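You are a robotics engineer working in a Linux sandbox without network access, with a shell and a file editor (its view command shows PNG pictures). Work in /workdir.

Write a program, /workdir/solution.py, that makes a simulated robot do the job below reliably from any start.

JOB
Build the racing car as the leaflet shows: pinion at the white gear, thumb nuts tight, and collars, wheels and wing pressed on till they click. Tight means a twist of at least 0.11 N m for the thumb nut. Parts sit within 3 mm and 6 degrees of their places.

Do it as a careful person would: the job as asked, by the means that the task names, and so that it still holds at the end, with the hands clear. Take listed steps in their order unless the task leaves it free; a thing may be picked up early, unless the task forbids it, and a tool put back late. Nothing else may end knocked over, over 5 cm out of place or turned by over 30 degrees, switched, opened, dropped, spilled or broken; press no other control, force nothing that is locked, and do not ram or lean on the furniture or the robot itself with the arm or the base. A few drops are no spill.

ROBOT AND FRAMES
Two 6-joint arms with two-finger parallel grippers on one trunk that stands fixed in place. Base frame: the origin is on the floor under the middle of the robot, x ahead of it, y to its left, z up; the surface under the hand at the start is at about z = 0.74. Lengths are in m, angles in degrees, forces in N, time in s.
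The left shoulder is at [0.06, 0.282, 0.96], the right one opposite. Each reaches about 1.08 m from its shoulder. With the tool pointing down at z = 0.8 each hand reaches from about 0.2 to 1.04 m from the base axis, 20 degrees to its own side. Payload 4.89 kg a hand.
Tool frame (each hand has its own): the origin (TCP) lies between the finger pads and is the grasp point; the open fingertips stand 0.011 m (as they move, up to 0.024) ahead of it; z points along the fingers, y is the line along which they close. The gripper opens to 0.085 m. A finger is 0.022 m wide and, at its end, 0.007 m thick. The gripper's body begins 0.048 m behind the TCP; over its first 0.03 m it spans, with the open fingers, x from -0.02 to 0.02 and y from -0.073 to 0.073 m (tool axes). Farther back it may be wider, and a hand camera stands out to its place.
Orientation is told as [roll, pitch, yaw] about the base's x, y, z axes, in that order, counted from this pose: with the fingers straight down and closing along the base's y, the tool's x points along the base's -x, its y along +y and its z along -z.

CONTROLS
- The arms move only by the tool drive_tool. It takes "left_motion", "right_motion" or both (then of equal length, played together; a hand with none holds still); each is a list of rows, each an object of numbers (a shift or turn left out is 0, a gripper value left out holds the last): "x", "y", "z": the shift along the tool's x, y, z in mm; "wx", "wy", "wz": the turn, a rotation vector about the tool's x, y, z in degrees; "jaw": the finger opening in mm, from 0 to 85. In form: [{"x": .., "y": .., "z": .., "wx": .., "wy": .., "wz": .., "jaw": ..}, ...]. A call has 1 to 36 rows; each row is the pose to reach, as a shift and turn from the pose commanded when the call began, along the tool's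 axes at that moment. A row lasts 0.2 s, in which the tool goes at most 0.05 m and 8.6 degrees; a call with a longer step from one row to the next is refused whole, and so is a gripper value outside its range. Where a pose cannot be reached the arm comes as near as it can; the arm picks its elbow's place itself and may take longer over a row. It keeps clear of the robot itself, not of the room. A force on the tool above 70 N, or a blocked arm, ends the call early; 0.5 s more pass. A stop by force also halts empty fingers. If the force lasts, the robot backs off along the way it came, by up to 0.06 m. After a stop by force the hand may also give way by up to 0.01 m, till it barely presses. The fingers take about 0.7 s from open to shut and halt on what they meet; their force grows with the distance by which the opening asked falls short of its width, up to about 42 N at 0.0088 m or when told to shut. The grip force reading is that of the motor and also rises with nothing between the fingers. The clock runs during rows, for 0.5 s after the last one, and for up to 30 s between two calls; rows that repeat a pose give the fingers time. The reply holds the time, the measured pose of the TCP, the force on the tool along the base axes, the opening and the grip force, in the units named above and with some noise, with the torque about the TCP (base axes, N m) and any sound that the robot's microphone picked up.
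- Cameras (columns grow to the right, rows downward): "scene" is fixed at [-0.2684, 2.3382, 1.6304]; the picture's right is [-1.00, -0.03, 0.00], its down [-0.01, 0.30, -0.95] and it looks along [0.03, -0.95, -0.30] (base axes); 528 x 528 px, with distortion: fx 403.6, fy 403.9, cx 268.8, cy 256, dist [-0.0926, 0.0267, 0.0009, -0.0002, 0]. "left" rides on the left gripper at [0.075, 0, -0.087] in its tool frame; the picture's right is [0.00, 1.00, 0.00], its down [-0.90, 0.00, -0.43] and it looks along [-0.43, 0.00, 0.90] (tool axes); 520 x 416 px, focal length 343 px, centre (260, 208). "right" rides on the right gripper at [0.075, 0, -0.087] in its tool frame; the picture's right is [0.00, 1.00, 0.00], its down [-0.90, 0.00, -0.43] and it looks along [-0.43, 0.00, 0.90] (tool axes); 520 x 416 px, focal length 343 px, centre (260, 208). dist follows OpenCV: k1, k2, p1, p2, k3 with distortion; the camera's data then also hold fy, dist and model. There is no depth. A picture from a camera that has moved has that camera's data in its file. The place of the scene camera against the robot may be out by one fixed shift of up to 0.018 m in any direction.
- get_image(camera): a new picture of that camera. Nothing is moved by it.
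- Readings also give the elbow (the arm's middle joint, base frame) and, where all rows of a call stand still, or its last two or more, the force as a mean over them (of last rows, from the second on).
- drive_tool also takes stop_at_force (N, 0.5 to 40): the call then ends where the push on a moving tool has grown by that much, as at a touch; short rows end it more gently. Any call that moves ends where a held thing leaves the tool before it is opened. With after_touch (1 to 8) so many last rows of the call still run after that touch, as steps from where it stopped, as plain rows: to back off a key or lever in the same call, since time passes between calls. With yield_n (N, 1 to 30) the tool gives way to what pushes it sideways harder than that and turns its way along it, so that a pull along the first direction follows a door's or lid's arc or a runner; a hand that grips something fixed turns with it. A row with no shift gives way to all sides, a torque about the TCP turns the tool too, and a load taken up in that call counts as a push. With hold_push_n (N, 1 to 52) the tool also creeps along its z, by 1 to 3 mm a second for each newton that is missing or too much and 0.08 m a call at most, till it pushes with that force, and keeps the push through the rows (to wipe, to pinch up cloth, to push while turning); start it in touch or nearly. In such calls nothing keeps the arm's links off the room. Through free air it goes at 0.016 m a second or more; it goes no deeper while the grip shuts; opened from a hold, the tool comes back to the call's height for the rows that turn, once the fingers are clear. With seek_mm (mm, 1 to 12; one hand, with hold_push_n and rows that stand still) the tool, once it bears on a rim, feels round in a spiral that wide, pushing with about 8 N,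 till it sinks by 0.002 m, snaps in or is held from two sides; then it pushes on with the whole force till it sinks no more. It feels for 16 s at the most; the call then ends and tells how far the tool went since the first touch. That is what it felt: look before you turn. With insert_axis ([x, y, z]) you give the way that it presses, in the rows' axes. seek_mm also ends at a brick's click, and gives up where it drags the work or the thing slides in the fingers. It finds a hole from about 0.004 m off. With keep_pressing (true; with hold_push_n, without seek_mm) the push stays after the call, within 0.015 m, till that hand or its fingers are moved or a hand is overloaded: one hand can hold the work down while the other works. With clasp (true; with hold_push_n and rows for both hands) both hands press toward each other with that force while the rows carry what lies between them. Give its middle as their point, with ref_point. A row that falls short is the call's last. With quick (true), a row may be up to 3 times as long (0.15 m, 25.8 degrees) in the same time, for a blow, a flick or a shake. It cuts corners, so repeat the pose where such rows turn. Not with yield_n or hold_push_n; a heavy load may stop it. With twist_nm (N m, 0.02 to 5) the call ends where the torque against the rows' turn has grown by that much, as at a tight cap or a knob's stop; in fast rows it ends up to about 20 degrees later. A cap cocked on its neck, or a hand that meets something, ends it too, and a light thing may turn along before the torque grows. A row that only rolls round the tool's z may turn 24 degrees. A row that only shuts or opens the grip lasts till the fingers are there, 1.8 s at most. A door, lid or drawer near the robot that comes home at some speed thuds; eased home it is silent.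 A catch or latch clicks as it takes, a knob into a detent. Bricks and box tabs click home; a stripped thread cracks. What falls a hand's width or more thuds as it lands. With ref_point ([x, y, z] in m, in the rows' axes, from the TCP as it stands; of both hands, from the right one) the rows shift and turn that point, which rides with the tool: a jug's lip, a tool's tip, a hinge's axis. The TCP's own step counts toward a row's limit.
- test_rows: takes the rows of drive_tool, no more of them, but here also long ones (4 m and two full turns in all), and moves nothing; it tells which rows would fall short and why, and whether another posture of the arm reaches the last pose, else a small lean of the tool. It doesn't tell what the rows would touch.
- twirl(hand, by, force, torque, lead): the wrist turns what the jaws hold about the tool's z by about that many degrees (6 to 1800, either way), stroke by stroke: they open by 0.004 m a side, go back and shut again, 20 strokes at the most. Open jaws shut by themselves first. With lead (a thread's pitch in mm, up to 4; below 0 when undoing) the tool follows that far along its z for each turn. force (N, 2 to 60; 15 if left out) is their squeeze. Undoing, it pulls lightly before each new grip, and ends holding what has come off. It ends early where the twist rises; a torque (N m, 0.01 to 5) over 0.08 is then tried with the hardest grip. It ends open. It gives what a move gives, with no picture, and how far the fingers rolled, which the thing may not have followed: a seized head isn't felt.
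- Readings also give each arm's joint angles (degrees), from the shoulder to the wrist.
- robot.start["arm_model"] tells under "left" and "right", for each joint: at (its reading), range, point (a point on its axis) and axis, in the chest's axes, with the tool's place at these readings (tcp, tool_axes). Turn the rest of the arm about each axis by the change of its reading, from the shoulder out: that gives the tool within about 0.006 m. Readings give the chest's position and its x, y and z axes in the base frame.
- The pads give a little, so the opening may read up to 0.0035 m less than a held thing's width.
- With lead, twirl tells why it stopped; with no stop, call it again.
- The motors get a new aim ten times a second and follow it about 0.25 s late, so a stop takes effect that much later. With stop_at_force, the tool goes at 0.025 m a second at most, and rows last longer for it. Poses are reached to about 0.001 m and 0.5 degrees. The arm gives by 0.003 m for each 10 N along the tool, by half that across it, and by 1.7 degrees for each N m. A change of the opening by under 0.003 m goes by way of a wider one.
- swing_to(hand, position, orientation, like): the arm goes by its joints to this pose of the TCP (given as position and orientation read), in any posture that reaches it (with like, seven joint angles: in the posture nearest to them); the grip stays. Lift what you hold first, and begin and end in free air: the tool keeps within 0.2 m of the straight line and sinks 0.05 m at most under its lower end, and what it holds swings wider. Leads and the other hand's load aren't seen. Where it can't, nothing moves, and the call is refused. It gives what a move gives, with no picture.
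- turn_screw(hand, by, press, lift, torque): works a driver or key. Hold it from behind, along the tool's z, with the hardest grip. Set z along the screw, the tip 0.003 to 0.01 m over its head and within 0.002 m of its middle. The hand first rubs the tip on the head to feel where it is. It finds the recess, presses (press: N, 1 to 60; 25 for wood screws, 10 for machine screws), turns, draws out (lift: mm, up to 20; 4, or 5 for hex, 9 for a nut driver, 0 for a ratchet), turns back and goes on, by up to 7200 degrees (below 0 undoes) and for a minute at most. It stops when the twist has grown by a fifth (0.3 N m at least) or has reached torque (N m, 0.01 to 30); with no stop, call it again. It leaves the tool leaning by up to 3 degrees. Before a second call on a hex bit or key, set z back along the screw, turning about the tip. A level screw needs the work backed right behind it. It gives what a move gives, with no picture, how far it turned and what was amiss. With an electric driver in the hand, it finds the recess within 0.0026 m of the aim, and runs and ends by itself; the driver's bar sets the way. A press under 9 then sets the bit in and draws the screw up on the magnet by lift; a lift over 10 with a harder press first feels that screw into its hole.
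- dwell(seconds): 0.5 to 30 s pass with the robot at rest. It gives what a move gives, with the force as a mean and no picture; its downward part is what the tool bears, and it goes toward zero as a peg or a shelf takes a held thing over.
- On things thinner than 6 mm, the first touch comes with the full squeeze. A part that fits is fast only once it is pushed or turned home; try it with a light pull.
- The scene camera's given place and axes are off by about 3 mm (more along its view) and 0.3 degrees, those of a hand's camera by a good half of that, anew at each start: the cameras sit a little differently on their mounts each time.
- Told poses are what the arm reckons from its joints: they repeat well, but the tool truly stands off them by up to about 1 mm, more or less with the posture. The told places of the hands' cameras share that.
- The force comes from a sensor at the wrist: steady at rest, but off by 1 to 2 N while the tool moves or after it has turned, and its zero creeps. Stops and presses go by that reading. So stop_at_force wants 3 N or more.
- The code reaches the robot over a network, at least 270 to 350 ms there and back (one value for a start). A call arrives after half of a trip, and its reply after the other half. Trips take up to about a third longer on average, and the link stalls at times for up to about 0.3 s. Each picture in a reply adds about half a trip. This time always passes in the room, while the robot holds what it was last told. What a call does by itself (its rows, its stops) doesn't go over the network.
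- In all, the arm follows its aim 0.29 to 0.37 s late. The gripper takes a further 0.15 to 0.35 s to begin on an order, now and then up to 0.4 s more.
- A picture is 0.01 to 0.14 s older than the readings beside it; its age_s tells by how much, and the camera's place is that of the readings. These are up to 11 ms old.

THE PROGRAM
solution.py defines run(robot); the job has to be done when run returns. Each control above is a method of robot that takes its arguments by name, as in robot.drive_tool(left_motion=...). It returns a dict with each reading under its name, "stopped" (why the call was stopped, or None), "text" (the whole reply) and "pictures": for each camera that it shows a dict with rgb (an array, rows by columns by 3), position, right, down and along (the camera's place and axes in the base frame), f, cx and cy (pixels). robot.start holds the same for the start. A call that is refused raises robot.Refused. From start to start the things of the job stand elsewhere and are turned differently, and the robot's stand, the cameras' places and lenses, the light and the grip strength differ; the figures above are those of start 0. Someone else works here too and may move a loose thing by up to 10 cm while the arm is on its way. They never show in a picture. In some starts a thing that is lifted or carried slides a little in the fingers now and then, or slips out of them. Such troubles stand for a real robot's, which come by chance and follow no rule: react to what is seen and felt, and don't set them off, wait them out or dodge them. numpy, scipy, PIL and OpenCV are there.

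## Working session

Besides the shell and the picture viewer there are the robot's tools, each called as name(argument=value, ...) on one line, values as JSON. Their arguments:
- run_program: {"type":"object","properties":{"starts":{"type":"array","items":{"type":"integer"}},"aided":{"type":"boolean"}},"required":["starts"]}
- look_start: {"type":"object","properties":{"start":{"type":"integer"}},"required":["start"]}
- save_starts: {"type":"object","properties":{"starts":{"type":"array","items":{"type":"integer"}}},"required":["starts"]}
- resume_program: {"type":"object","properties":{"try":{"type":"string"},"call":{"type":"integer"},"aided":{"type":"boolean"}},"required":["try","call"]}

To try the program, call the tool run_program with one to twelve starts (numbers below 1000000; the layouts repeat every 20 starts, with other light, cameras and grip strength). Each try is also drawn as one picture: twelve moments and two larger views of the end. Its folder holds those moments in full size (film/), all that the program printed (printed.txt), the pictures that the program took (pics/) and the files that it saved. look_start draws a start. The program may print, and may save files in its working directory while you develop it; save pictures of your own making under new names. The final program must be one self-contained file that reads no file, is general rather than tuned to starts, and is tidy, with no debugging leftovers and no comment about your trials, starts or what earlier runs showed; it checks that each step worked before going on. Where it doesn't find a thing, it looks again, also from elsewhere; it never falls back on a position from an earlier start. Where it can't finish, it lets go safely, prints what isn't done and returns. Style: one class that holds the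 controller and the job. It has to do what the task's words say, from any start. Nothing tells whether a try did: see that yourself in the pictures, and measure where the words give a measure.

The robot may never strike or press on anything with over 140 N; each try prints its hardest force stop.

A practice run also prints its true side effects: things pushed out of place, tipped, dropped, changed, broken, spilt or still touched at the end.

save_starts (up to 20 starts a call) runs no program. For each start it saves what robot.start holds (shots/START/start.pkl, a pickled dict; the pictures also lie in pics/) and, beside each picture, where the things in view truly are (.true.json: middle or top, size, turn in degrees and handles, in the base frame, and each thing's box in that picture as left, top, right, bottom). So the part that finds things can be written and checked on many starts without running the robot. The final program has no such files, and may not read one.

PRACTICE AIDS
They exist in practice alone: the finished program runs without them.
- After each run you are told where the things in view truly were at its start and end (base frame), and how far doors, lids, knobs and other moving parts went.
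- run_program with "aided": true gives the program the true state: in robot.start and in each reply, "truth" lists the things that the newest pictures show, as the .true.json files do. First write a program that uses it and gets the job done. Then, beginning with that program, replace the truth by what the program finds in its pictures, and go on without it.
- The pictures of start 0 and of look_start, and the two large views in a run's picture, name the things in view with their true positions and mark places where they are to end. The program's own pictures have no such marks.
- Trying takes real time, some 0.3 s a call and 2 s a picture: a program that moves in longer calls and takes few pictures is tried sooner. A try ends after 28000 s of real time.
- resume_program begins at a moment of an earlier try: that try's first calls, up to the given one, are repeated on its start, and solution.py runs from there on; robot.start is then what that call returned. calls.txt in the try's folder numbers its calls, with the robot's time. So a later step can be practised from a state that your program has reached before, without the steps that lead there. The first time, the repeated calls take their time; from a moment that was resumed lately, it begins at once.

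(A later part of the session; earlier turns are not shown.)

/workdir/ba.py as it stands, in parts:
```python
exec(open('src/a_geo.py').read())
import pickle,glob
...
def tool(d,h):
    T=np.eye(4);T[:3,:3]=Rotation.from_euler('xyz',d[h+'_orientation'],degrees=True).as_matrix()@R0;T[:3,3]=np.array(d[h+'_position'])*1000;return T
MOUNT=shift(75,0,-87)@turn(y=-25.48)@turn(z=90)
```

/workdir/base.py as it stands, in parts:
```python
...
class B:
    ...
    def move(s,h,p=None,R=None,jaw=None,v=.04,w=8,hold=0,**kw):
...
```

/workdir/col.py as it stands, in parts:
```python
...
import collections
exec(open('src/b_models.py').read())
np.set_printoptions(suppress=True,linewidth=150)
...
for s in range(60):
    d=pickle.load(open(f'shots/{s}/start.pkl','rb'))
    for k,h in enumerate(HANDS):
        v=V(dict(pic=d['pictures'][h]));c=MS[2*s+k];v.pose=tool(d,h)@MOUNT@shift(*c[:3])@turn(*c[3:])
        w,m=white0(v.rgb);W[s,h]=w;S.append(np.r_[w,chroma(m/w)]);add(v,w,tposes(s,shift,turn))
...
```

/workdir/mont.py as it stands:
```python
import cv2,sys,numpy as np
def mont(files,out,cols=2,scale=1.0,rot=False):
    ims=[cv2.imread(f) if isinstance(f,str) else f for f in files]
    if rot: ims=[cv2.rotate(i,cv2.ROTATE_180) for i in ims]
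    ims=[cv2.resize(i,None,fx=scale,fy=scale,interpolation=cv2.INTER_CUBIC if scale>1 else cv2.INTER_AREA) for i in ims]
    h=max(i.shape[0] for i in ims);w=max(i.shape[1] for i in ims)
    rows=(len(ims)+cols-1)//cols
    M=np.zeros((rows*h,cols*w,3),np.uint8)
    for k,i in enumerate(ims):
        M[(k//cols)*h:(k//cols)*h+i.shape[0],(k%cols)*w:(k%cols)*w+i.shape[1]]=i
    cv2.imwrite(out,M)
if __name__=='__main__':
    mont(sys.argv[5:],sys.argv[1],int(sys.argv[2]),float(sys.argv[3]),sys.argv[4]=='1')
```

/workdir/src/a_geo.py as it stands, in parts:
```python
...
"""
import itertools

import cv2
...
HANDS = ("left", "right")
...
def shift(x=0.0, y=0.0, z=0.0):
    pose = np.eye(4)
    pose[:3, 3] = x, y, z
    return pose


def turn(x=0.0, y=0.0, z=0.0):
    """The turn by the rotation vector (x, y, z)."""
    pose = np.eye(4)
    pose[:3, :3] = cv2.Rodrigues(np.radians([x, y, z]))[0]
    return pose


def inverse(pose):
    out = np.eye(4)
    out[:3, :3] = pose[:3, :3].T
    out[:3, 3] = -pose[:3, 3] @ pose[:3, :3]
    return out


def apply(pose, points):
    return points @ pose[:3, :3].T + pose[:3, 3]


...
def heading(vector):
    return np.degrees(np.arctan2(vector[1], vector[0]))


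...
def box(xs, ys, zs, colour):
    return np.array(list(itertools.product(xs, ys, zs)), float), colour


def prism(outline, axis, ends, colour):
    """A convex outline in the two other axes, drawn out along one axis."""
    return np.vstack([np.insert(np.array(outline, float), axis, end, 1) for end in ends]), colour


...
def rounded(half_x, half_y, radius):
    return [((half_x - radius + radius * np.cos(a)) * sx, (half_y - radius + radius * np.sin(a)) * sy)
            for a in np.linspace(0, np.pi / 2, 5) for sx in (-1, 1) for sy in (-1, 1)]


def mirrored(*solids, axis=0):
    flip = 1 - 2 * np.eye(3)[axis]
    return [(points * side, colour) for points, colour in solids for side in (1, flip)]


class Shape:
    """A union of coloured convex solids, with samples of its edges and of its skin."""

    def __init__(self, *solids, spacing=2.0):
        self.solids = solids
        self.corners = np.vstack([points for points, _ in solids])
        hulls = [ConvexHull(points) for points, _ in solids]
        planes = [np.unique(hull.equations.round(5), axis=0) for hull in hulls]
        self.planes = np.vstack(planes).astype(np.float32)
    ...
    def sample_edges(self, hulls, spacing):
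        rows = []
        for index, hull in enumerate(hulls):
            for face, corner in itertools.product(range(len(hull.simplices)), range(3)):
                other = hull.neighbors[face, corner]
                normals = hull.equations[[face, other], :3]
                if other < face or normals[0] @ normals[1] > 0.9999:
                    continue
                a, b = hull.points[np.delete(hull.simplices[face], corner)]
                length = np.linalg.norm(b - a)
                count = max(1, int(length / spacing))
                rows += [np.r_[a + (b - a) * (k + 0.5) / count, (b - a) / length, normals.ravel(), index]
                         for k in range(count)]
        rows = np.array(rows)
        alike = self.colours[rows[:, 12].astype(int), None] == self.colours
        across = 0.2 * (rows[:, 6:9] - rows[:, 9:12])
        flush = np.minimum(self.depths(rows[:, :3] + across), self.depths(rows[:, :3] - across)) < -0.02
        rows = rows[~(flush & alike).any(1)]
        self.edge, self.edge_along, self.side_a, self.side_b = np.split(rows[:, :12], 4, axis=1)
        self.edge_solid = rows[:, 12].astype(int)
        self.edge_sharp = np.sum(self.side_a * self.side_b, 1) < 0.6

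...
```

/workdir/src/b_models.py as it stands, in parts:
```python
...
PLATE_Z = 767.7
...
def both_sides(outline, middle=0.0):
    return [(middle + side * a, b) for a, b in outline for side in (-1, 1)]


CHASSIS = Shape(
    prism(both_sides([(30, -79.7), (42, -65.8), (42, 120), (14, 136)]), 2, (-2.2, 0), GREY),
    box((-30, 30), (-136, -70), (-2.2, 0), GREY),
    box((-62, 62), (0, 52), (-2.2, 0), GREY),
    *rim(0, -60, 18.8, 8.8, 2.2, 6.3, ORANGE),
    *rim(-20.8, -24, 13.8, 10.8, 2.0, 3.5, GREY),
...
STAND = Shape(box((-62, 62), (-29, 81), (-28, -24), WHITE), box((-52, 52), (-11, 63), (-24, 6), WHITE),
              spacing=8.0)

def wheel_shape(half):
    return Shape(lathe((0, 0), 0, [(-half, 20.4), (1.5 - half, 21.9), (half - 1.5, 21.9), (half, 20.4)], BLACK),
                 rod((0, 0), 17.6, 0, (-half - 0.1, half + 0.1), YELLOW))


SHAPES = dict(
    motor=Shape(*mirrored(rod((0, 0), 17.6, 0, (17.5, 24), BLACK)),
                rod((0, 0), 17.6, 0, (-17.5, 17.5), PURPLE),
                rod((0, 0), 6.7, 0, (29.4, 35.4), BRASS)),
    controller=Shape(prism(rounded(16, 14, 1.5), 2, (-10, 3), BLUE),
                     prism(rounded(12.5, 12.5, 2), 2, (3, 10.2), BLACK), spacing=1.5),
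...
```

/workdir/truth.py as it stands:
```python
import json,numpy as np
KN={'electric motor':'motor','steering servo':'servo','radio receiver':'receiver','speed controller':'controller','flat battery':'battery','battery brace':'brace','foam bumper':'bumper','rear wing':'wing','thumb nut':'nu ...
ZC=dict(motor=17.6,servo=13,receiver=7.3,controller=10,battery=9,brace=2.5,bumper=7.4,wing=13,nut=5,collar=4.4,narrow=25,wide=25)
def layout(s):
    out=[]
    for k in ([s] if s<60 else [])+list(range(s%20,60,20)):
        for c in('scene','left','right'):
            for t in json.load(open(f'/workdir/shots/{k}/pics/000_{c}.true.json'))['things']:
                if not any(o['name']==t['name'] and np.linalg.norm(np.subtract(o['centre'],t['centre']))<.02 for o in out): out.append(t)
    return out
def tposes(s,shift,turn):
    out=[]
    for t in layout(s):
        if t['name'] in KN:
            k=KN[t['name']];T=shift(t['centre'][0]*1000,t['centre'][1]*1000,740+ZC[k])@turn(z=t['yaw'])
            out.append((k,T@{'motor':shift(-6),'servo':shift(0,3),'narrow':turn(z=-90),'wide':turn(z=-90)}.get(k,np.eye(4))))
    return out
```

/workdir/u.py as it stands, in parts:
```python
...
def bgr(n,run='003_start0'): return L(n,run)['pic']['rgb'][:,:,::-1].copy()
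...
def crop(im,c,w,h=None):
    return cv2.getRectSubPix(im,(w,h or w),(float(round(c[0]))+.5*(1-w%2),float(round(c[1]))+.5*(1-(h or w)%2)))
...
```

View /workdir/v/a.png

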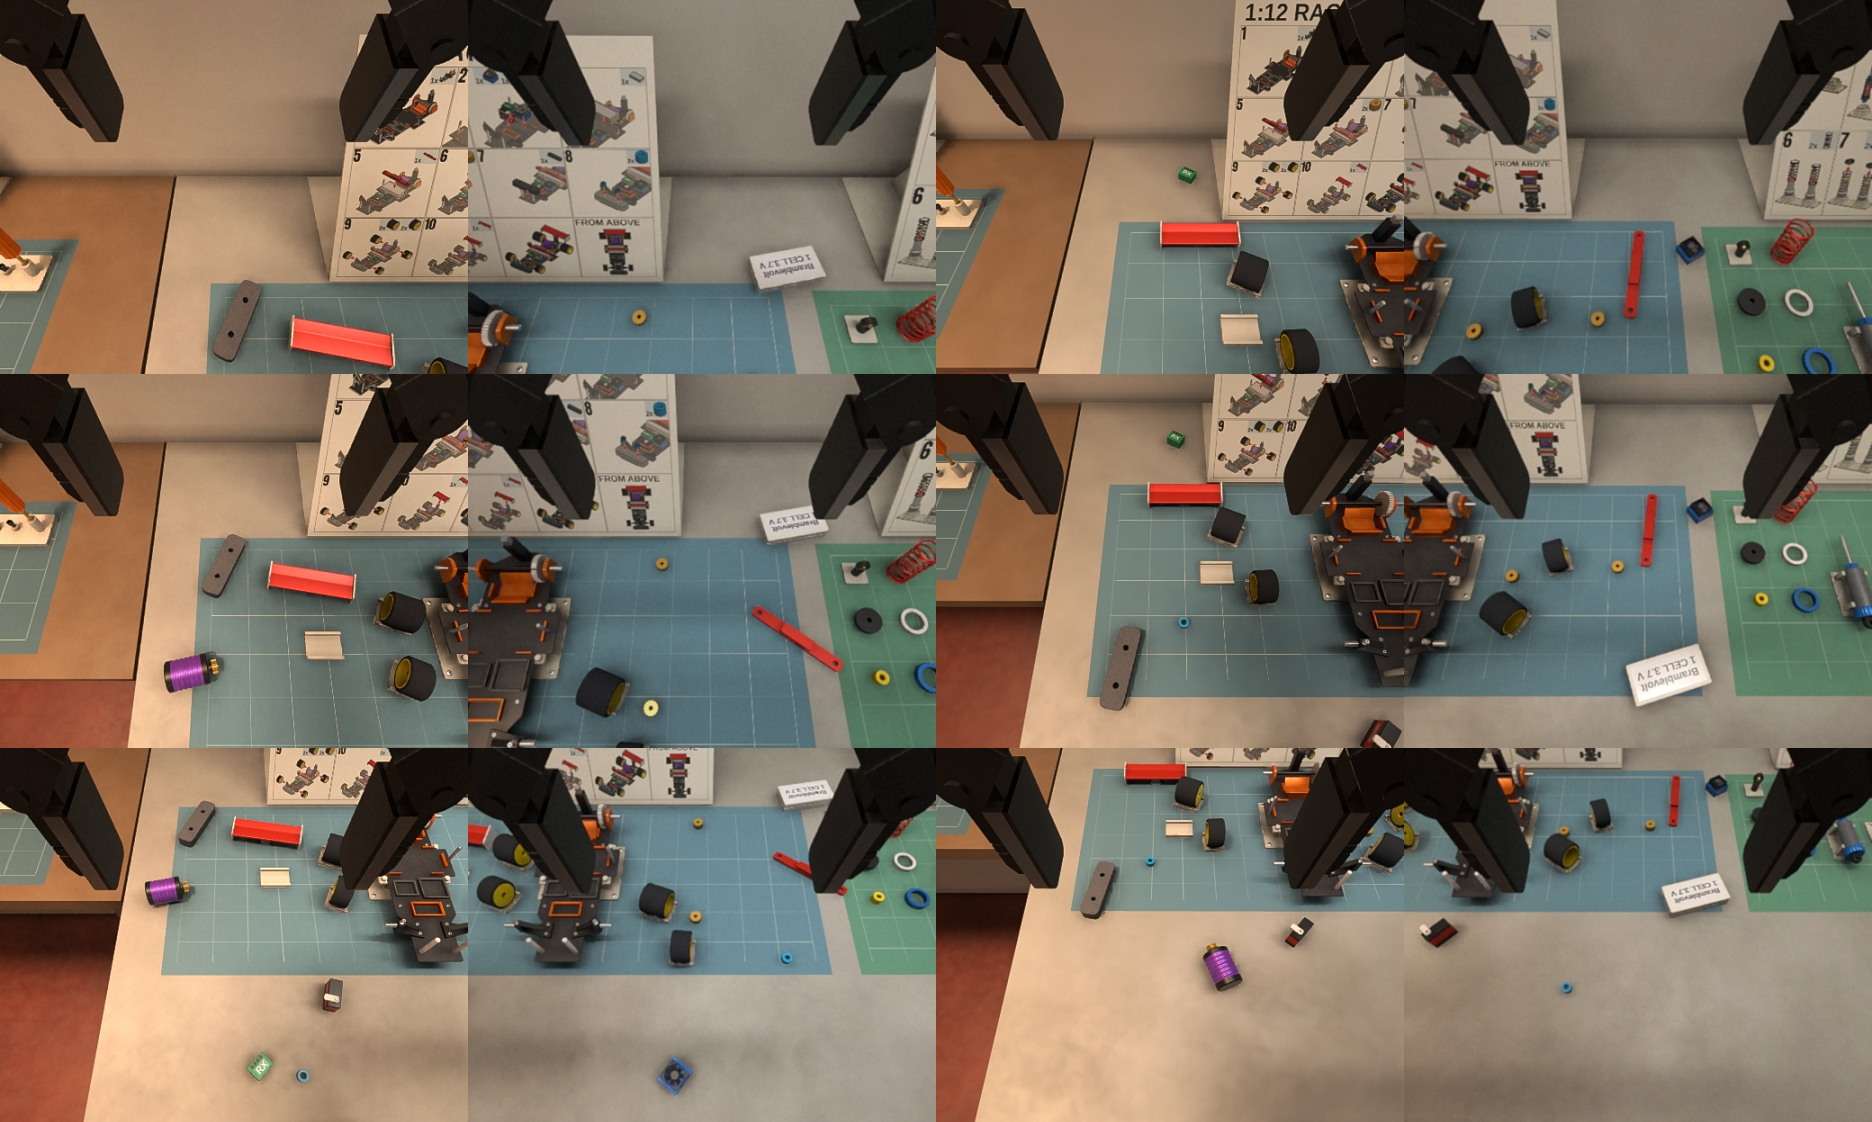

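```bash
cd /workdir && python3 - <<'E'
from u import *
ims=[]
for k in ('narrow','wide','wing','servo','nut','collar'):
  for i in range(3):
    im=bgr(f'{k}{i}');w={'wing':300,'nut':90,'collar':90}.get(k,180)
    ims.append(cv2.resize((255*(crop(im,(260,160),w)/255)**.7).astype(np.uint8),(320,320),interpolation=cv2.INTER_CUBIC))
mont(ims,'v/a.png',6,1,True)
E
```

```text
(no output)
```

View /workdir/v/a.png

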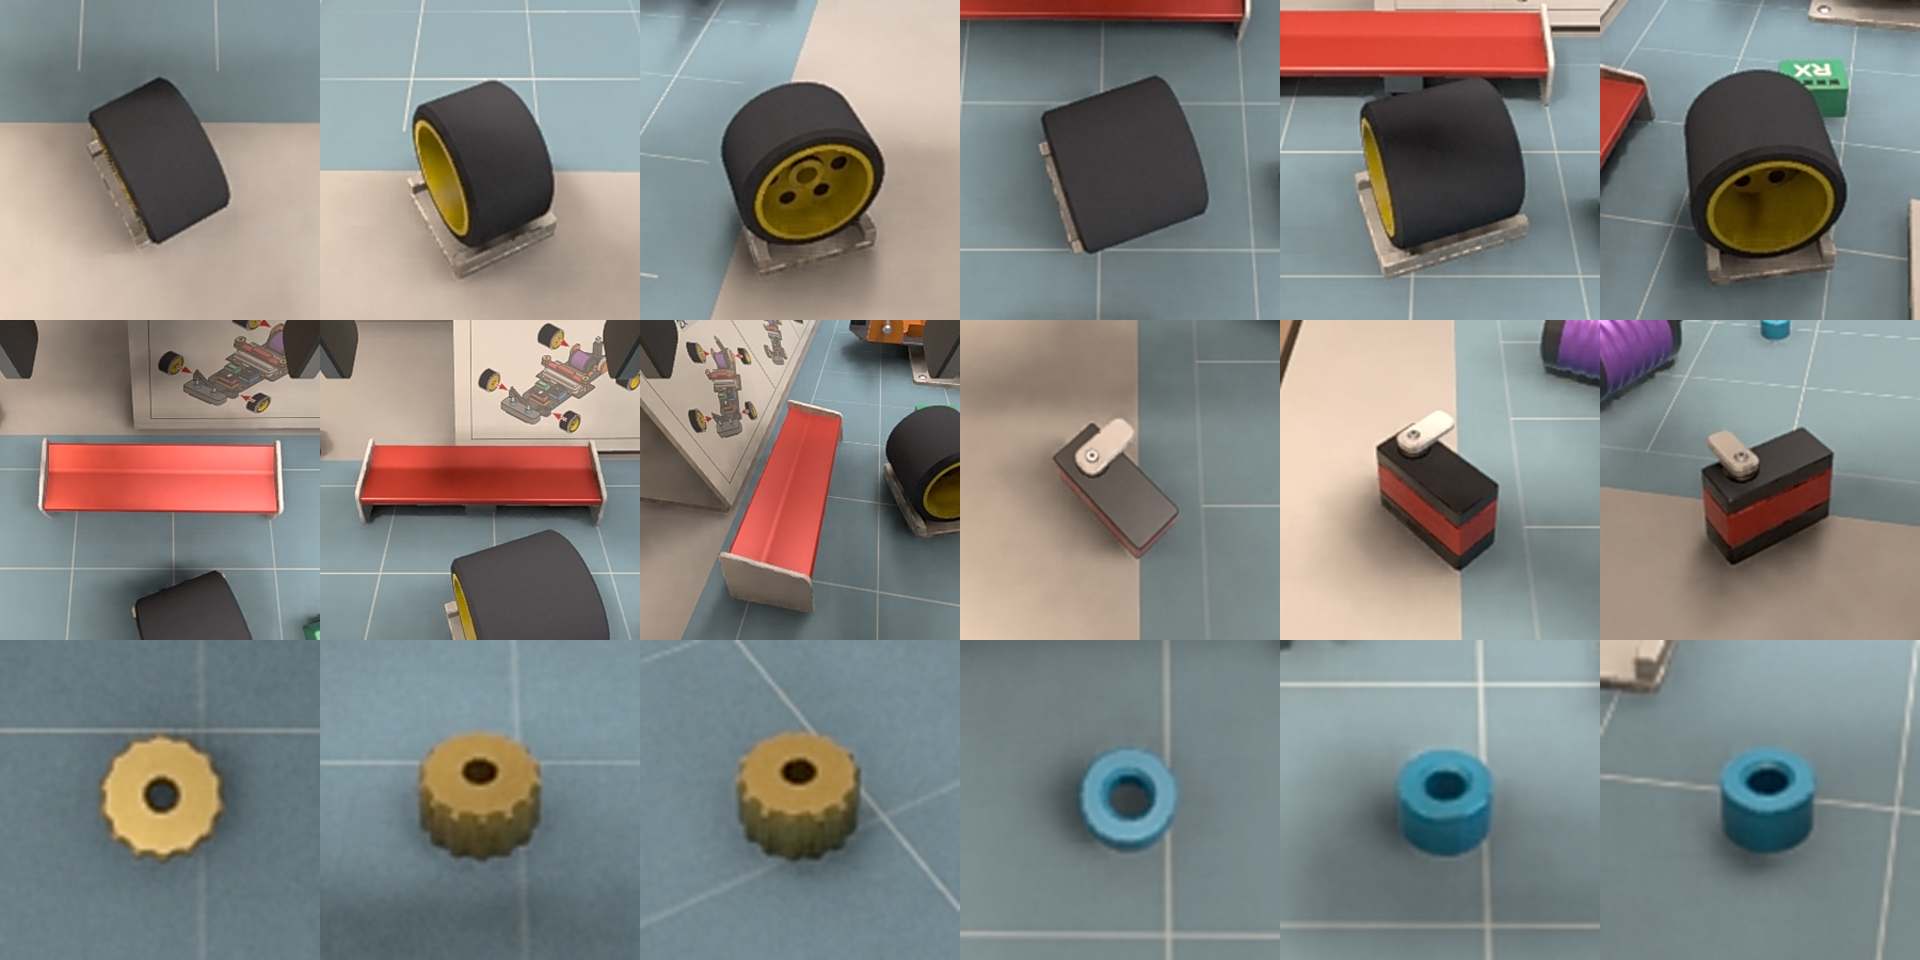

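```bash
cd /workdir && mkdir -p old && cp src/a_geo.py src/b_models.py old/ && sed -i "s#src/a_geo.py#old/a_geo.py#" ba.py && python3 - <<'E'
s=open('src/a_geo.py').read()
s=s[:s.index('class Shape:')]
s=s.replace("import itertools\n","import functools\nimport itertools\nfrom types import SimpleNamespace\n")
s+='''def make_shape(*solids, spacing=2.0):
    """A union of coloured convex solids, with samples of its edges and of its skin."""
    hulls = [ConvexHull(points) for points, _ in solids]
    planes = [np.unique(hull.equations.round(5), axis=0) for hull in hulls]
    shape = SimpleNamespace(solids=[points for points, _ in solids],
                            colours=np.array([colour for _, colour in solids]),
                            planes=np.vstack(planes).astype(np.float32),
                            first_plane=np.cumsum([0] + [len(p) for p in planes[:-1]]))
    shape.corners = np.vstack(shape.solids)
    shape.radius = np.linalg.norm(shape.corners, axis=1).max()
    sample_edges(shape, hulls, spacing)
    sample_skin(shape, hulls, spacing * 1.5)
    shape.points = np.vstack([shape.skin, shape.edge[shape.edge_sharp], shape.corners])
    return shape


def sample_edges(shape, hulls, spacing):
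    rows = []
    for index, hull in enumerate(hulls):
        for face, corner in itertools.product(range(len(hull.simplices)), range(3)):
            other = hull.neighbors[face, corner]
            normals = hull.equations[[face, other], :3]
            if other < face or normals[0] @ normals[1] > 0.9999:
                continue
            a, b = hull.points[np.delete(hull.simplices[face], corner)]
            length = np.linalg.norm(b - a)
            count = max(1, int(length / spacing))
            rows += [[*(a + (b - a) * (k + 0.5) / count), *((b - a) / length), *normals.ravel(), index]
                     for k in range(count)]
    rows = np.array(rows)
    alike = shape.colours[rows[:, 12].astype(int), None] == shape.colours
    across = 0.2 * (rows[:, 6:9] - rows[:, 9:12])
    flush = np.minimum(depths(shape, rows[:, :3] + across), depths(shape, rows[:, :3] - across)) < -0.02
    rows = rows[~(flush & alike).any(1)]
    shape.edge, shape.edge_along, shape.side_a, shape.side_b = np.split(rows[:, :12], 4, axis=1)
    shape.edge_sharp = np.sum(shape.side_a * shape.side_b, 1) < 0.6


def sample_skin(shape, hulls, spacing):
    faces = np.vstack([hull.points[hull.simplices] for hull in hulls])
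    normals = np.vstack([hull.equations[:, :3] for hull in hulls])
    owner = np.repeat(np.arange(len(hulls)), [len(hull.simplices) for hull in hulls])
    sides = faces[:, 1:] - faces[:, :1]
    area = np.cumsum(np.linalg.norm(np.cross(sides[:, 0], sides[:, 1]), axis=1) / 2)
    chosen = np.searchsorted(area, np.arange(0.5, area[-1] / spacing ** 2) * spacing ** 2)
    mix = np.arange(len(chosen))[:, None] * [0.7549, 0.5698] % 1
    mix = np.where(mix.sum(1, keepdims=True) > 1, 1 - mix, mix)
    points = faces[chosen, 0] + np.einsum("nk,nkd->nd", mix, sides[chosen])
    outside = distance(shape, points + 0.03 * normals[chosen]) > 0
    shape.skin, shape.skin_normal = points[outside], normals[chosen][outside]
    shape.skin_colour = shape.colours[owner[chosen][outside]]


def depths(shape, points):
    """For each point and solid, how far the point lies outside the solid's faces."""
    heights = points.astype(np.float32) @ shape.planes[:, :3].T + shape.planes[:, 3]
    return np.maximum.reduceat(heights, shape.first_plane, axis=1)


def distance(shape, points):
    return depths(shape, points).min(1)


def hides(shape, points, eye, grow=-0.04):
    """Which points the shape, grown by so much, hides from the eye."""
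    normals, offsets = shape.planes[:, :3], shape.planes[:, 3] - np.float32(grow)
    near = points.astype(np.float32) @ normals.T + offsets
    slope = near - (normals @ eye.astype(np.float32) + offsets)
    cut = near / np.where(np.abs(slope) < 1e-6, np.float32(1e-6), slope)
    enter = np.maximum.reduceat(np.where(slope > -1e-6, cut, 0), shape.first_plane, axis=1)
    leave = np.minimum.reduceat(np.where(slope > -1e-6, 1, cut), shape.first_plane, axis=1)
    return (np.maximum(enter, 0) < np.minimum(leave, 1)).any(1)


def thinned(index, most):
    return index if len(index) <= most else index[np.linspace(0, len(index) - 1, most).astype(int)]


def edges_seen(shape, eye, most):
    """Indices of edge samples that show from the eye, and which of them are outline."""
    sight = eye - shape.edge
    front_a, front_b = (np.einsum("nd,nd->n", sight, side) > 0 for side in (shape.side_a, shape.side_b))
    outline = front_a != front_b
    index = thinned(np.flatnonzero(outline | (front_a & shape.edge_sharp)), most)
    index = index[~hides(shape, shape.edge[index], eye)]
    return index, outline[index]


def skin_seen(shape, eye, most):
    sight = eye - shape.skin
    facing = np.einsum("nd,nd->n", sight, shape.skin_normal) > 0.3 * np.linalg.norm(sight, axis=1)
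    index = thinned(np.flatnonzero(facing & (shape.skin_colour != ANY)), most)
    return index[~hides(shape, shape.skin[index], eye)]


'''
open('src/a_geo.py','w').write(s)
m=open('src/b_models.py').read().replace('Shape(','make_shape(').replace('wheel_make_shape','wheel_shape')
m=m.replace("def wheel_shape","""LEAFLET = make_shape(prism([(168, -28), (325, 244), (355, 244), (390, -28)], 0, (-228, 228), WHITE), spacing=12.0)


def wheel_shape""")
m+='''# ---------------------------------------------------------------- the robot

OPEN = 85
CAMERA = shift(75, 0, -87) @ turn(y=-25.48) @ turn(z=90)


def tip_depth(jaw):
    """How far the fingertips stand ahead of the TCP at this opening."""
    return np.sqrt(57.2 ** 2 - (jaw / 2 - 6) ** 2) - 32.7


def finger_solids(inner, tip):
    pad = [(x, z + tip - 20) for x, z in rounded(10.9, 20, 4.6) if z > 0] + both_sides([(11.05, tip - 37.5)])
    back = np.add([(5, -6), (11.7, -6), (13.7, -11), (13.7, -36), (5, -36)], (inner, tip))
    return mirrored(prism(pad, 1, (inner, inner + 6.7), BLACK), prism(back, 0, (-6.65, 6.65), BLACK), axis=1)


@functools.lru_cache(maxsize=None)
def gripper_shape(jaw):
    inner, tip = jaw / 2, tip_depth(jaw)
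    knuckle = min(inner + 34, 48 + 0.3 * jaw)
    linkage = [(inner + 1, tip - 35), (inner + 18, tip - 35), (knuckle, tip - 44), (62 + 0.13 * jaw, -80),
               (50, -100), (0, -100), (0, -50)]
    return make_shape(*finger_solids(inner, tip),
                      *mirrored(prism(linkage, 0, (-18, 18), BLACK), axis=1),
                      prism(rounded(40, 44, 30), 2, (-300, -60), BLACK),
                      box((-56, 97), (-24, 24), (-122, -85), BLACK), spacing=8.0)


OPEN_FINGERS = make_shape(*finger_solids(42.86, 11.43), spacing=1.5)


'''
open('src/b_models.py','w').write(m)
E
cat > src/c_vision.py <<'E'
# ---------------------------------------------------------------- pictures

# Each colour, against the bench's own: log red/green, log blue/green, the range of its
# saturation (as a factor on these two), its spread, and the range of its log brightness.
PALETTE = np.array([
    (-0.03, 0.10, 0.3, 1.6, 0.13, -4.0, -0.75),  # BLACK
    (0.00, 0.07, 0.3, 1.5, 0.09, -1.7, -0.35),   # GREY
    (-0.03, 0.06, 0.0, 1.6, 0.07, -0.7, 1.0),    # WHITE
    (1.20, -0.14, 0.5, 1.3, 0.16, -1.3, 0.7),    # RED
    (0.66, -0.92, 0.5, 1.6, 0.20, -1.3, 0.6),    # ORANGE
    (0.13, -0.54, 0.5, 1.5, 0.11, -1.3, 0.7),    # BRASS
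    (0.12, -1.55, 0.5, 1.6, 0.20, -1.5, 0.2),    # YELLOW
    (-0.65, -0.19, 0.5, 1.8, 0.13, -1.3, 0.5),   # GREEN
    (-0.80, 0.30, 0.7, 1.8, 0.12, -1.1, 0.6),    # CYAN
    (-0.55, 0.47, 0.6, 1.7, 0.11, -1.3, 0.3),    # BLUE
    (0.52, 0.92, 0.5, 1.3, 0.17, -1.2, 0.6),     # PURPLE
    (-0.02, 0.02, -1.5, 1.5, 0.06, -0.4, 0.5),   # BENCH
    (-0.31, 0.17, 0.7, 1.3, 0.06, -0.7, 0.4),    # BLUE_MAT
    (-0.38, -0.10, 0.7, 1.3, 0.06, -0.6, 0.4),   # GREEN_MAT
], np.float32)
DIRECTIONS = 8


def likeness(tints, colours):
    """How well, from 0 to 1, tints (log red/green, log blue/green, log brightness) suit colours."""
    a, b, value = np.moveaxis(tints, -1, 0)
    to_a, to_b, pale, vivid, spread, dark, bright = np.moveaxis(PALETTE[colours], -1, 0)
    saturation = np.clip((a * to_a + b * to_b) / (to_a ** 2 + to_b ** 2), pale, vivid)
    off_hue = ((a - saturation * to_a) ** 2 + (b - saturation * to_b) ** 2) / spread ** 2
    return np.exp(-0.5 * (off_hue + ((value - np.clip(value, dark, bright)) / 0.15) ** 2))


def bench_white(pictures):
    """The bench's colour for one camera: the common tint that has the blue mat's beside it."""
    pixels = np.vstack([cv2.blur(rgb, (3, 3))[:250:2, ::2].reshape(-1, 3) for rgb in pictures]) + 1.0
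    a, b = np.log(pixels[:, ::2] / pixels[:, 1:2]).T
    counts = cv2.GaussianBlur(np.histogram2d(a, b, 100, [(-1, 1)] * 2)[0], (0, 0), 2.5) + 1
    both = counts * np.roll(counts, (20, -11), (0, 1))
    bench_a, bench_b = np.array(np.unravel_index(both.argmax(), both.shape)) * 0.02 - 0.99
    bench = pixels[np.hypot(a - bench_a, b - bench_b) < 0.08]
    return np.median(bench[bench[:, 1] >= 0.6 * np.percentile(bench[:, 1], 85)], 0).astype(np.float32)


def make_view(picture, tool, mount, jaw, white):
    """A hand camera's picture with its pose, its tints and the pixels that the gripper leaves free."""
    tone = cv2.GaussianBlur(picture["rgb"].astype(np.float32), (0, 0), 0.6) / white
    logs = np.log(tone + 0.04)
    view = SimpleNamespace(pose=tool @ mount, focal=picture["f"], tone=tone,
                           centre=np.array([picture["cx"], picture["cy"]]) - 0.5,
                           tints=np.dstack([logs[..., ::2] - logs[..., 1:2], logs.max(2)]),
                           free=np.zeros(tone.shape[:2], np.uint8), maps=None)
    view.free[3:-3, 3:-3] = 1
    for solid in gripper_shape(round(jaw)).solids[:6]:
        outline = cv2.convexHull(project(view, apply(tool, solid))[0].round().astype(np.int32))
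        cv2.fillConvexPoly(view.free, outline, 0)
        cv2.polylines(view.free, [outline], True, 0, 6)
    return view


def project(view, points):
    """Pixels of points, and the points in the camera's frame."""
    local = (points - view.pose[:3, 3]) @ view.pose[:3, :3]
    return local[..., :2] / np.maximum(local[..., 2:], 5) * view.focal + view.centre, local


def ground(view, pixels, height):
    """Where the rays of these pixels meet a level."""
    rays = np.insert((pixels - view.centre) / view.focal, 2, 1, axis=-1) @ view.pose[:3, :3].T
    return view.pose[:3, 3] + rays * (height - view.pose[2, 3]) / np.minimum(rays[..., 2:], -0.05)


def pixel_index(view, pixels):
    rows, columns = view.free.shape
    return (np.clip(pixels[..., 1] + 0.5, 0, rows - 1).astype(np.int32),
            np.clip(pixels[..., 0] + 0.5, 0, columns - 1).astype(np.int32))


def in_sight(view, points, others):
    """Which points lie in the picture, behind neither the gripper nor other (shape, pose) pairs."""
    seen = view.free[pixel_index(view, project(view, points)[0])] > 0
    eye = view.pose[:3, 3]
    rays = (points - eye) / np.linalg.norm(points - eye, axis=1, keepdims=True)
    for shape, pose in others:
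        towards = pose[:3, 3] - eye
        near = np.flatnonzero(seen & (towards @ towards - (rays @ towards) ** 2 < (shape.radius + 1) ** 2))
        if len(near):
            back = inverse(pose)
            seen[near] = ~hides(shape, apply(back, points[near] - 1.5 * rays[near]), apply(back, eye), 0.6)
    return seen


def visible_edges(view, shape, pose, others):
    """Indices of the edge samples in sight, which are outline, and their share of all that face the eye."""
    index, outline = edges_seen(shape, apply(inverse(pose), view.pose[:3, 3]), 1500)
    seen = in_sight(view, apply(pose, shape.edge[index]), others)
    return index[seen], outline[seen], seen.sum() / max(len(seen), 1)


def edge_normals(view, local, along):
    normals = np.cross(local, along @ view.pose[:3, :3])[:, :2]
    return normals / (np.linalg.norm(normals, axis=1, keepdims=True) + 1e-9)


def match_edges(view, shape, pose, index, reach):
    """Looks across each model edge for the picture's edge.

    Gives the offsets in pixels, their weights, and how the offsets change as the points move.
    """
    pixels, local = project(view, apply(pose, shape.edge[index]))
    normals = edge_normals(view, local, shape.edge_along[index] @ pose[:3, :3].T)
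    steps = np.arange(-reach - 1, reach + 1.01, 0.5)
    across = pixels[:, None] + steps[:, None] * normals[:, None]
    profile = sum(cv2.remap(view.tone, (across + side * normals[:, None, ::-1] * [1, -1]).astype(np.float32),
                            None, cv2.INTER_CUBIC, borderMode=cv2.BORDER_REPLICATE) for side in (-1, 0, 1)) / 3
    slope = np.linalg.norm(profile[:, 2:] - profile[:, :-2], axis=2)
    before, peak, after = slope[:, :-2], slope[:, 1:-1], slope[:, 2:]
    offsets = steps[2:-2] + np.clip(0.25 * (before - after) / np.minimum(before - 2 * peak + after, -1e-6), -1, 1)
    weights = ((peak > before) & (peak >= after)) * peak ** 2 / (peak ** 2 + 0.07 ** 2)
    best = np.arange(len(index)), np.argmax(weights * np.sqrt(peak) * np.exp(-(offsets / reach) ** 2), 1)
    change = np.c_[normals, -np.sum(normals * local[:, :2], 1) / local[:, 2]] * view.focal / local[:, 2:]
    return offsets[best], weights[best], change @ view.pose[:3, :3].T


def fit(views, shape, pose, spread, others=(), axes=np.eye(4), reach=3):
    """Moves a pose till the shape's edges lie on those of the pictures.

    The spread tells how far it may shift along, and turn about, each of the axes.
    """
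    stiffness = 1 / (np.array(spread, float) + 1e-4) ** 2
    frame, moved = axes[:3, :3], np.zeros(6)
    for stage, search in enumerate((reach, reach, max(reach // 2, 2), 2, 2, 1.5, 1.5)):
        if stage in (0, 3):
            sights = [(view, visible_edges(view, shape, pose, others)[0]) for view in views]
        normal, gradient = np.diag(stiffness), -stiffness * moved
        for view, index in sights:
            if len(index) > 8:
                offsets, weights, change = match_edges(view, shape, pose, index, search)
                weights = weights / (1 + (offsets / (0.4 * search)) ** 2) ** 2 * min(1, 60 / len(index))
                levers = np.radians(np.cross(shape.edge[index] @ pose[:3, :3].T, change))
                jacobian = np.c_[change @ frame, levers @ frame]
                normal = normal + jacobian.T @ (jacobian * weights[:, None])
                gradient = gradient + jacobian.T @ (weights * offsets)
        step = np.linalg.solve(normal, gradient)
        moved += step
        pose = shift(*(pose[:3, 3] + frame @ step[:3])) @ turn(*(frame @ step[3:])) @ shift(*-pose[:3, 3]) @ pose
    return pose


def agreement(view, shape, pose, others=()):
    """How well, from 0 to 1, a picture shows the shape's edges and colours there, and the share in sight."""
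    index, outline, share = visible_edges(view, shape, pose, others)
    skin = skin_seen(shape, apply(inverse(pose), view.pose[:3, 3]), 400)
    skin = skin[in_sight(view, apply(pose, shape.skin[skin]), others)]
    if len(index) < 12 or len(skin) < 8:
        return 0.0, 0.0
    offsets, weights, _ = match_edges(view, shape, pose, index, 2)
    slack = 0.8 + 0.4 * view.focal / np.linalg.norm(pose[:3, 3] - view.pose[:3, 3])
    edges = np.average(weights * np.exp(-(offsets / slack) ** 2), weights=np.where(outline, 1, 0.4))
    colours = shape.skin_colour[skin]
    like = likeness(view.tints[pixel_index(view, project(view, apply(pose, shape.skin[skin]))[0])], colours)
    return edges * np.average(like, weights=np.bincount(colours)[colours] ** -0.5), share


def verdict(views, shape, pose, others=()):
    """The agreement over all pictures, with more say for those that show much of it from near."""
    scores, says = [0.0], [0.05]
    for view in views:
        score, share = agreement(view, shape, pose, others)
        scores.append(score)
        says.append(share ** 2 * 450 / np.linalg.norm(pose[:3, 3] - view.pose[:3, 3]))
    return np.average(scores, weights=says)


def find_mount(picture):
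    """The camera's true pose on the gripper, from where its picture shows the open fingers."""
    view = make_view(picture, np.eye(4), CAMERA, OPEN, np.float32(170))
    view.free[:] = 1
    view.free[378:] = view.free[318:, :108] = view.free[318:, -108:] = 0
    index, outline, _ = visible_edges(view, OPEN_FINGERS, np.eye(4), ())
    rim_only = SimpleNamespace(**{**vars(OPEN_FINGERS), "edge_sharp": False})
    index = index[outline]
    local = project(view, rim_only.edge[index])[1]
    normals = edge_normals(view, local, rim_only.edge_along[index])
    outward = (rim_only.side_a + rim_only.side_b)[index] @ CAMERA[:3, :3]
    normals *= np.sign(np.sum(np.cross(local, rim_only.edge_along[index] @ CAMERA[:3, :3]) * outward, 1))[:, None]
    trials = np.mgrid[-4.5:4.6:0.5, -4.5:4.6:0.5, -9:9.1].reshape(3, -1).T @ CAMERA[:3, :3].T
    pixels = project(view, rim_only.edge[index] + trials[:, None])[0]
    outside, inside = (cv2.remap(view.tints[..., 2], (pixels + side * normals).astype(np.float32), None,
                                 cv2.INTER_LINEAR) for side in (1.5, -1.5))
    rough = shift(*trials[np.mean(outside - inside, 1).argmax()])
    return inverse(fit([view], rim_only, rough, (2, 2, 2, 0.15, 0.15, 0.15))) @ CAMERA


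def cue_maps(view):
    """One map for each colour, then one for each direction of edges."""
    if view.maps is None:
        maps = [cv2.GaussianBlur(likeness(view.tints, colour), (0, 0), 1.0) for colour in range(ANY)]
        by_column, by_row = (cv2.Sobel(view.tone, -1, *order) / 8 for order in ((1, 0), (0, 1)))
        for angle in np.arange(DIRECTIONS) * np.pi / DIRECTIONS:
            cos, sin = np.float32([np.cos(angle), np.sin(angle)])
            slope = np.maximum(np.linalg.norm(cos * by_column + sin * by_row, axis=2)
                               - np.linalg.norm(cos * by_row - sin * by_column, axis=2), 0)
            maps.append(cv2.GaussianBlur(slope / (slope + 0.1), (0, 0), 1.0) * 1.4)
        view.maps = np.where(view.free > 0, np.minimum(maps, 1) * 255, 90).astype(np.uint8)
    return view.maps


def sweep(view, shape, pose, shifts):
    """The best of many shifts of one pose by the picture's cue maps, as (score, pose)."""
    eye, maps = apply(inverse(pose), view.pose[:3, 3]), cue_maps(view)
    (index, outline), skin = edges_seen(shape, eye, 160), skin_seen(shape, eye, 120)
    if not len(index) or not len(skin):
        return 0.0, pose
    edge, colours = apply(pose, shape.edge[index]), shape.skin_colour[skin]
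    normals = edge_normals(view, project(view, edge)[1], shape.edge_along[index] @ pose[:3, :3].T)
    directions = ANY + np.round(heading(normals.T) / 180 * DIRECTIONS).astype(int) % DIRECTIONS
    scores = 1.0
    for points, layers, weights in ((edge, directions, np.where(outline, 1, 0.4)),
                                    (apply(pose, shape.skin[skin]), colours, np.bincount(colours)[colours] ** -0.5)):
        rows, columns = pixel_index(view, project(view, points + shifts[:, None])[0])
        scores = scores * (maps[layers, rows, columns] @ weights) / (255 * weights.sum())
    return scores.max(), shift(*shifts[scores.argmax()]) @ pose


def level_grid(half, step):
    steps = np.arange(-round(half / step), round(half / step) + 1) * step
    return np.array([(x, y, 0.0) for x in steps for y in steps if np.hypot(x, y) <= half + step / 2])


E
cat > dv.py <<'E'
import os
os.environ.setdefault('OMP_NUM_THREADS','1');os.environ.setdefault('OPENBLAS_NUM_THREADS','1')
import glob,pickle,time,sys
for f in sorted(glob.glob('/workdir/src/[a-y]_*.py')): exec(compile(open(f).read(),f,'exec'))
cv2.setNumThreads(1)
from mont import mont
from truth import KN,ZC,layout
np.set_printoptions(suppress=True,precision=2,linewidth=160)
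CARS=[(726,-40),(676,-90),(626,10),(626,-40),(776,-90),(726,10),(726,110),(726,10),(726,-40),(626,-90),(626,-40),(676,-40),(726,10),(626,60),(626,-40),(726,60),(626,-90),(626,60),(676,-40),(676,60)]
def tcar(s): return shift(*CARS[s%20],PLATE_Z)@turn(z=-90)
def dtool(d,h):
    T=np.eye(4);T[:3,:3]=Rotation.from_euler('xyz',d[h+'_orientation'],degrees=True).as_matrix()@np.diag([-1.,1,-1]);T[:3,3]=np.array(d[h+'_position'])*1000;return T
def rundir(s): return f'/workdir/runs/00{7 if s<10 else 8}_start{s}'
def tpose(t):
    k=KN[t['name']];T=shift(t['centre'][0]*1000,t['centre'][1]*1000,740+ZC[k])@turn(z=t['yaw'])
    return k,T@{'motor':shift(-6),'servo':shift(0,3),'narrow':turn(z=-90),'wide':turn(z=-90)}.get(k,np.eye(4))
def tparts(s):
    out=layout(s%20)
    for f in glob.glob(rundir(s%20)+'/p_s0*.pkl'):
        for t in pickle.load(open(f,'rb'))['truth']:
            if not any(o['name']==t['name'] and np.linalg.norm(np.subtract(o['centre'],t['centre']))<.02 for o in out): out.append(t)
    return [tpose(t) for t in out if t['name'] in KN]
def survey_views(s):
    r=rundir(s);st=pickle.load(open(r+'/start.pkl','rb'));views=[]
    for h in HANDS:
        ps=[(d['pic'],d['rd']) for d in (pickle.load(open(f'{r}/p_s{k}{h}.pkl','rb')) for k in range(3))]+[(st['pictures'][h],st)]
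        white=bench_white([p['rgb'] for p,_ in ps]);mount=find_mount(ps[0][0])
        for p,rd in ps:
            v=make_view(p,dtool(rd,h),mount,85,white);v.rgb=p['rgb'];views.append(v)
    return views
def overlay(v,things,sc=1,others=(),cropto=None,pad=15,gamma=.75,mask=False):
    rgb=getattr(v,'rgb',None)
    if rgb is None: rgb=np.clip(v.tone*170,0,255).astype(np.uint8)
    im=(255*(rgb[:,:,::-1]/255.)**gamma).astype(np.uint8)
    if mask: im[v.free==0,2]=120
    im=cv2.resize(im,None,fx=sc,fy=sc,interpolation=cv2.INTER_CUBIC)
    for sh,T in things:
        i,o,_=visible_edges(v,sh,T,[x for x in list(things)+list(others) if x[1] is not T])
        if not len(i): continue
        off,w,_=match_edges(v,sh,T,i,2);uv=project(v,apply(T,sh.edge[i]))[0]
        for p,oo,ww in zip((uv+.5)*sc-.5,off,w):
            cv2.circle(im,tuple((p*16).astype(int)),10,(0,255,0) if abs(oo)<.8 and ww>.3 else (0,0,255) if ww>.3 else (255,255,0),-1,cv2.LINE_AA,4)
    if cropto is not None:
        uv=project(v,apply(cropto[1],cropto[0].corners))[0];c=(uv.min(0)+uv.max(0))/2*sc;w=int(min(400,np.ptp(uv,axis=0).max()+2*pad)*sc)
        im=cv2.resize(cv2.getRectSubPix(im,(w,w),(float(np.clip(c[0],0,519*sc)),float(np.clip(c[1],0,415*sc)))),(320,320),interpolation=cv2.INTER_AREA)
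    return im
E
cat > t2.py <<'E'
t0=__import__('time').time()
from dv import *
print('load',time.time()-t0)
import collections
MS=np.load('mounts.npy');E=[]
for s in range(20):
    r=rundir(s)
    for k,h in enumerate(HANDS):
        M=[inverse(CAMERA)@find_mount(pickle.load(open(f'{r}/p_s{j}{h}.pkl','rb'))['pic']) for j in range(3)]
        c=MS[2*s+k];ref=shift(*c[:3])@turn(*c[3:]);p=apply(inverse(CAMERA),np.array([0,0,20.]))
        E+=[apply(m,p)-apply(ref,p) for m in M]
E=np.array(E);print(E.mean(0),E.std(0),abs(E).max(0),time.time()-t0)
R=collections.defaultdict(list)
for s in range(20):
    vs=survey_views(s);car=fit(vs,CHASSIS,tcar(s),(5,5,1,0.1,0.1,2));R['car'].append(np.r_[verdict(vs,CHASSIS,car),(car-tcar(s))[:3,3],heading(car[:3,0])+90])
    tp=tparts(s);assert len(tp)==16
    for k,T in tp:
        oth=[(CHASSIS,car),(STAND,car),(LEAFLET,car)]+[(SHAPES[a],b) for a,b in tp if b is not T]
        F=fit(vs,SHAPES[k],T,(5,5,0,0,0,10 if k not in('nut','collar') else 0),oth);d=inverse(T)@F
        R[k].append(np.r_[verdict(vs,SHAPES[k],F,oth),d[:3,3],heading(d[:3,0])])
for k,x in R.items():
    x=np.array(x);print(k,np.percentile(x[:,0],[0,10,50,100]),x[:,1:].mean(0),x[:,1:].std(0))
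print(time.time()-t0)
ims=[]
for w in (85,55,40,25,12,0):
    d=pickle.load(open(f'runs/004_start0/p_f{w}.pkl','rb'))
    if w==85: m=find_mount(d['pic'])
    v=make_view(d['pic'],dtool(d['rd'],'left'),m,d['rd']['left_gripper_width']*1000,np.float32(170));ims.append(overlay(v,[],mask=True))
mont(ims,'v/a.png',3,.8)
E
python3 t2.py
```

```text
load 0.4782843589782715
[ 0.   -0.03  0.02] [0.02 0.1  0.2 ] [0.1  0.63 1.3 ] 7.873760938644409
car [0.33 0.37 0.42 0.48] [-0.43  0.22  0.03 -0.01] [0.61 0.36 0.85 0.05]
motor [0.39 0.41 0.54 0.62] [ 1.09 -0.36  0.    0.11] [0.65 0.73 0.   0.27]
servo [0.26 0.28 0.4  0.55] [ 0.18  0.14  0.   -0.18] [0.69 0.56 0.   0.89]
receiver [0.33 0.34 0.42 0.51] [ 0.04 -0.2   0.    0.2 ] [0.83 0.61 0.   0.74]
controller [0.27 0.32 0.41 0.47] [-0.07  0.06  0.   -0.02] [0.71 0.79 0.   0.83]
battery [0.37 0.45 0.61 0.79] [ 0.05 -0.22 -0.   -0.05] [1.01 0.58 0.   0.36]
brace [0.54 0.62 0.7  0.77] [ 0.24 -0.12  0.    0.04] [0.7  0.81 0.   0.47]
bumper [0.5  0.52 0.64 0.84] [-0.04  0.05  0.   -0.06] [0.89 0.55 0.   0.46]
wing [0.4  0.49 0.57 0.64] [-0.    0.3   0.    0.02] [0.56 0.97 0.   0.38]
nut [0.56 0.62 0.67 0.81] [-0.24  0.06  0.    0.  ] [1.03 0.93 0.   0.  ]
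collar [0.33 0.47 0.66 0.78] [-0.06  0.15  0.   -0.  ] [0.74 0.68 0.   0.  ]
narrow [0.41 0.58 0.68 0.8 ] [ 0.08  0.04 -0.   -0.15] [0.63 0.93 0.   0.52]
wide [0.43 0.61 0.68 0.77] [ 0.1   0.04 -0.    0.14] [0.75 1.03 0.   0.7 ]
25.30421543121338
```

View /workdir/v/a.png

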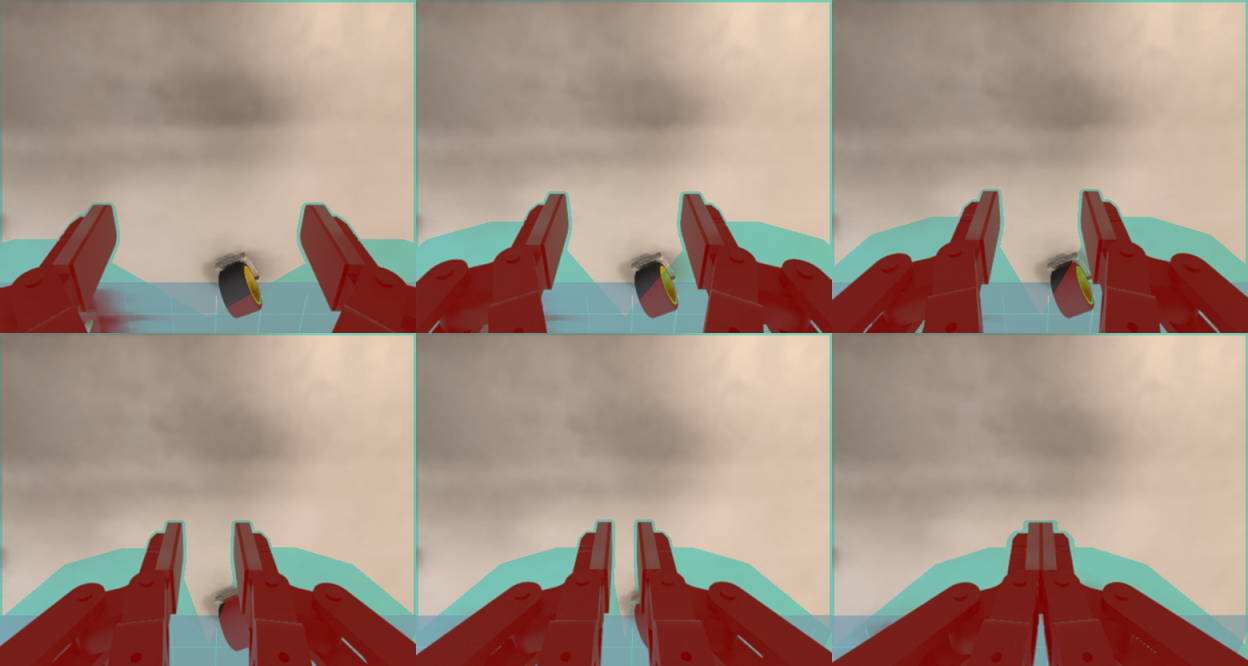

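```bash
cd /workdir && python3 - <<'E'
m=open('src/b_models.py').read()
a=m.index('    knuckle = min');b=m.index('OPEN_FINGERS')
m=m[:a]+'''    linkage = [(inner + 1, tip - 37), (inner + 14, tip - 37), (inner + 32, tip - 48), (62 + 0.13 * jaw, -78),
               (50, -100), (12, -100), (inner, tip - 52)]
    return make_shape(*finger_solids(inner, tip),
                      *mirrored(prism(linkage, 0, (-13.5, 13.5), BLACK), axis=1),
                      box((-20, 20), (-inner - 14, inner + 14), (-80, tip - 50), BLACK),
                      prism(rounded(40, 44, 30), 2, (-300, -76), BLACK),
                      box((-56, 97), (-24, 24), (-122, -85), BLACK), spacing=8.0)


'''+m[b:]
open('src/b_models.py','w').write(m)
v=open('src/c_vision.py').read()
v=v.replace('''def find_mount(picture):
    """The camera's true pose on the gripper, from where its picture shows the open fingers."""
    view = make_view(picture, np.eye(4), CAMERA, OPEN, np.float32(170))''','''def find_mount(pictures):
    """The camera's true pose on the gripper, from where its pictures show the open fingers."""
    blend = {**pictures[0], "rgb": np.mean([picture["rgb"] for picture in pictures], 0)}
    view = make_view(blend, np.eye(4), CAMERA, OPEN, np.float32(170))''')
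v=v.replace("cv2.blur(rgb, (3, 3))[:250:2, ::2].reshape(-1, 3) for rgb in pictures","cv2.blur(picture[\"rgb\"], (3, 3))[:250:2, ::2].reshape(-1, 3) for picture in pictures")
open('src/c_vision.py','w').write(v)
d=open('dv.py').read()
d=d.replace("white=bench_white([p['rgb'] for p,_ in ps]);mount=find_mount(ps[0][0])","white=bench_white([p for p,_ in ps]);mount=find_mount([p for p,_ in ps[:3]])")
open('dv.py','w').write(d)
E
cat > t3.py <<'E'
from dv import *
MS=np.load('mounts.npy');E=[]
for s in range(20):
    r=rundir(s)
    for k,h in enumerate(HANDS):
        m=inverse(CAMERA)@find_mount([pickle.load(open(f'{r}/p_s{j}{h}.pkl','rb'))['pic'] for j in range(3)])
        c=MS[2*s+k];ref=shift(*c[:3])@turn(*c[3:]);p=apply(inverse(CAMERA),np.array([0,0,20.]))
        E+=[apply(m,p)-apply(ref,p)]
E=np.array(E);print(E.mean(0),E.std(0),abs(E).max(0))
ims=[]
for w in (85,55,25,0):
    d=pickle.load(open(f'runs/004_start0/p_f{w}.pkl','rb'))
    if w==85: m=find_mount([d['pic']])
    v=make_view(d['pic'],dtool(d['rd'],'left'),m,d['rd']['left_gripper_width']*1000,np.float32(170));ims.append(overlay(v,[],mask=True))
COL=np.array([(0,0,0),(110,110,110),(255,255,255),(0,0,255),(0,128,255),(60,170,200),(0,255,255),(0,200,0),(255,255,0),(255,0,0),(200,0,150),(170,180,190),(150,120,90),(110,150,110),(255,0,255)],np.uint8)
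for s in (1,6,11,13,17,19):
    vs=survey_views(s)
    for v in (vs[0 if s%3 else 1],vs[5]):
        L=np.array([likeness(v.tints,c) for c in range(14)]+[np.full(v.free.shape,.2)]);L[11:14]*=1.1
        ims+=[np.clip(v.tone[:,:,::-1]*170,0,255).astype(np.uint8),COL[L.argmax(0)]]
mont(ims,'v/a.png',4,.75,True)
E
python3 t3.py
```

```text
[-0.   -0.04  0.03] [0.02 0.1  0.2 ] [0.1  0.62 1.27]
```

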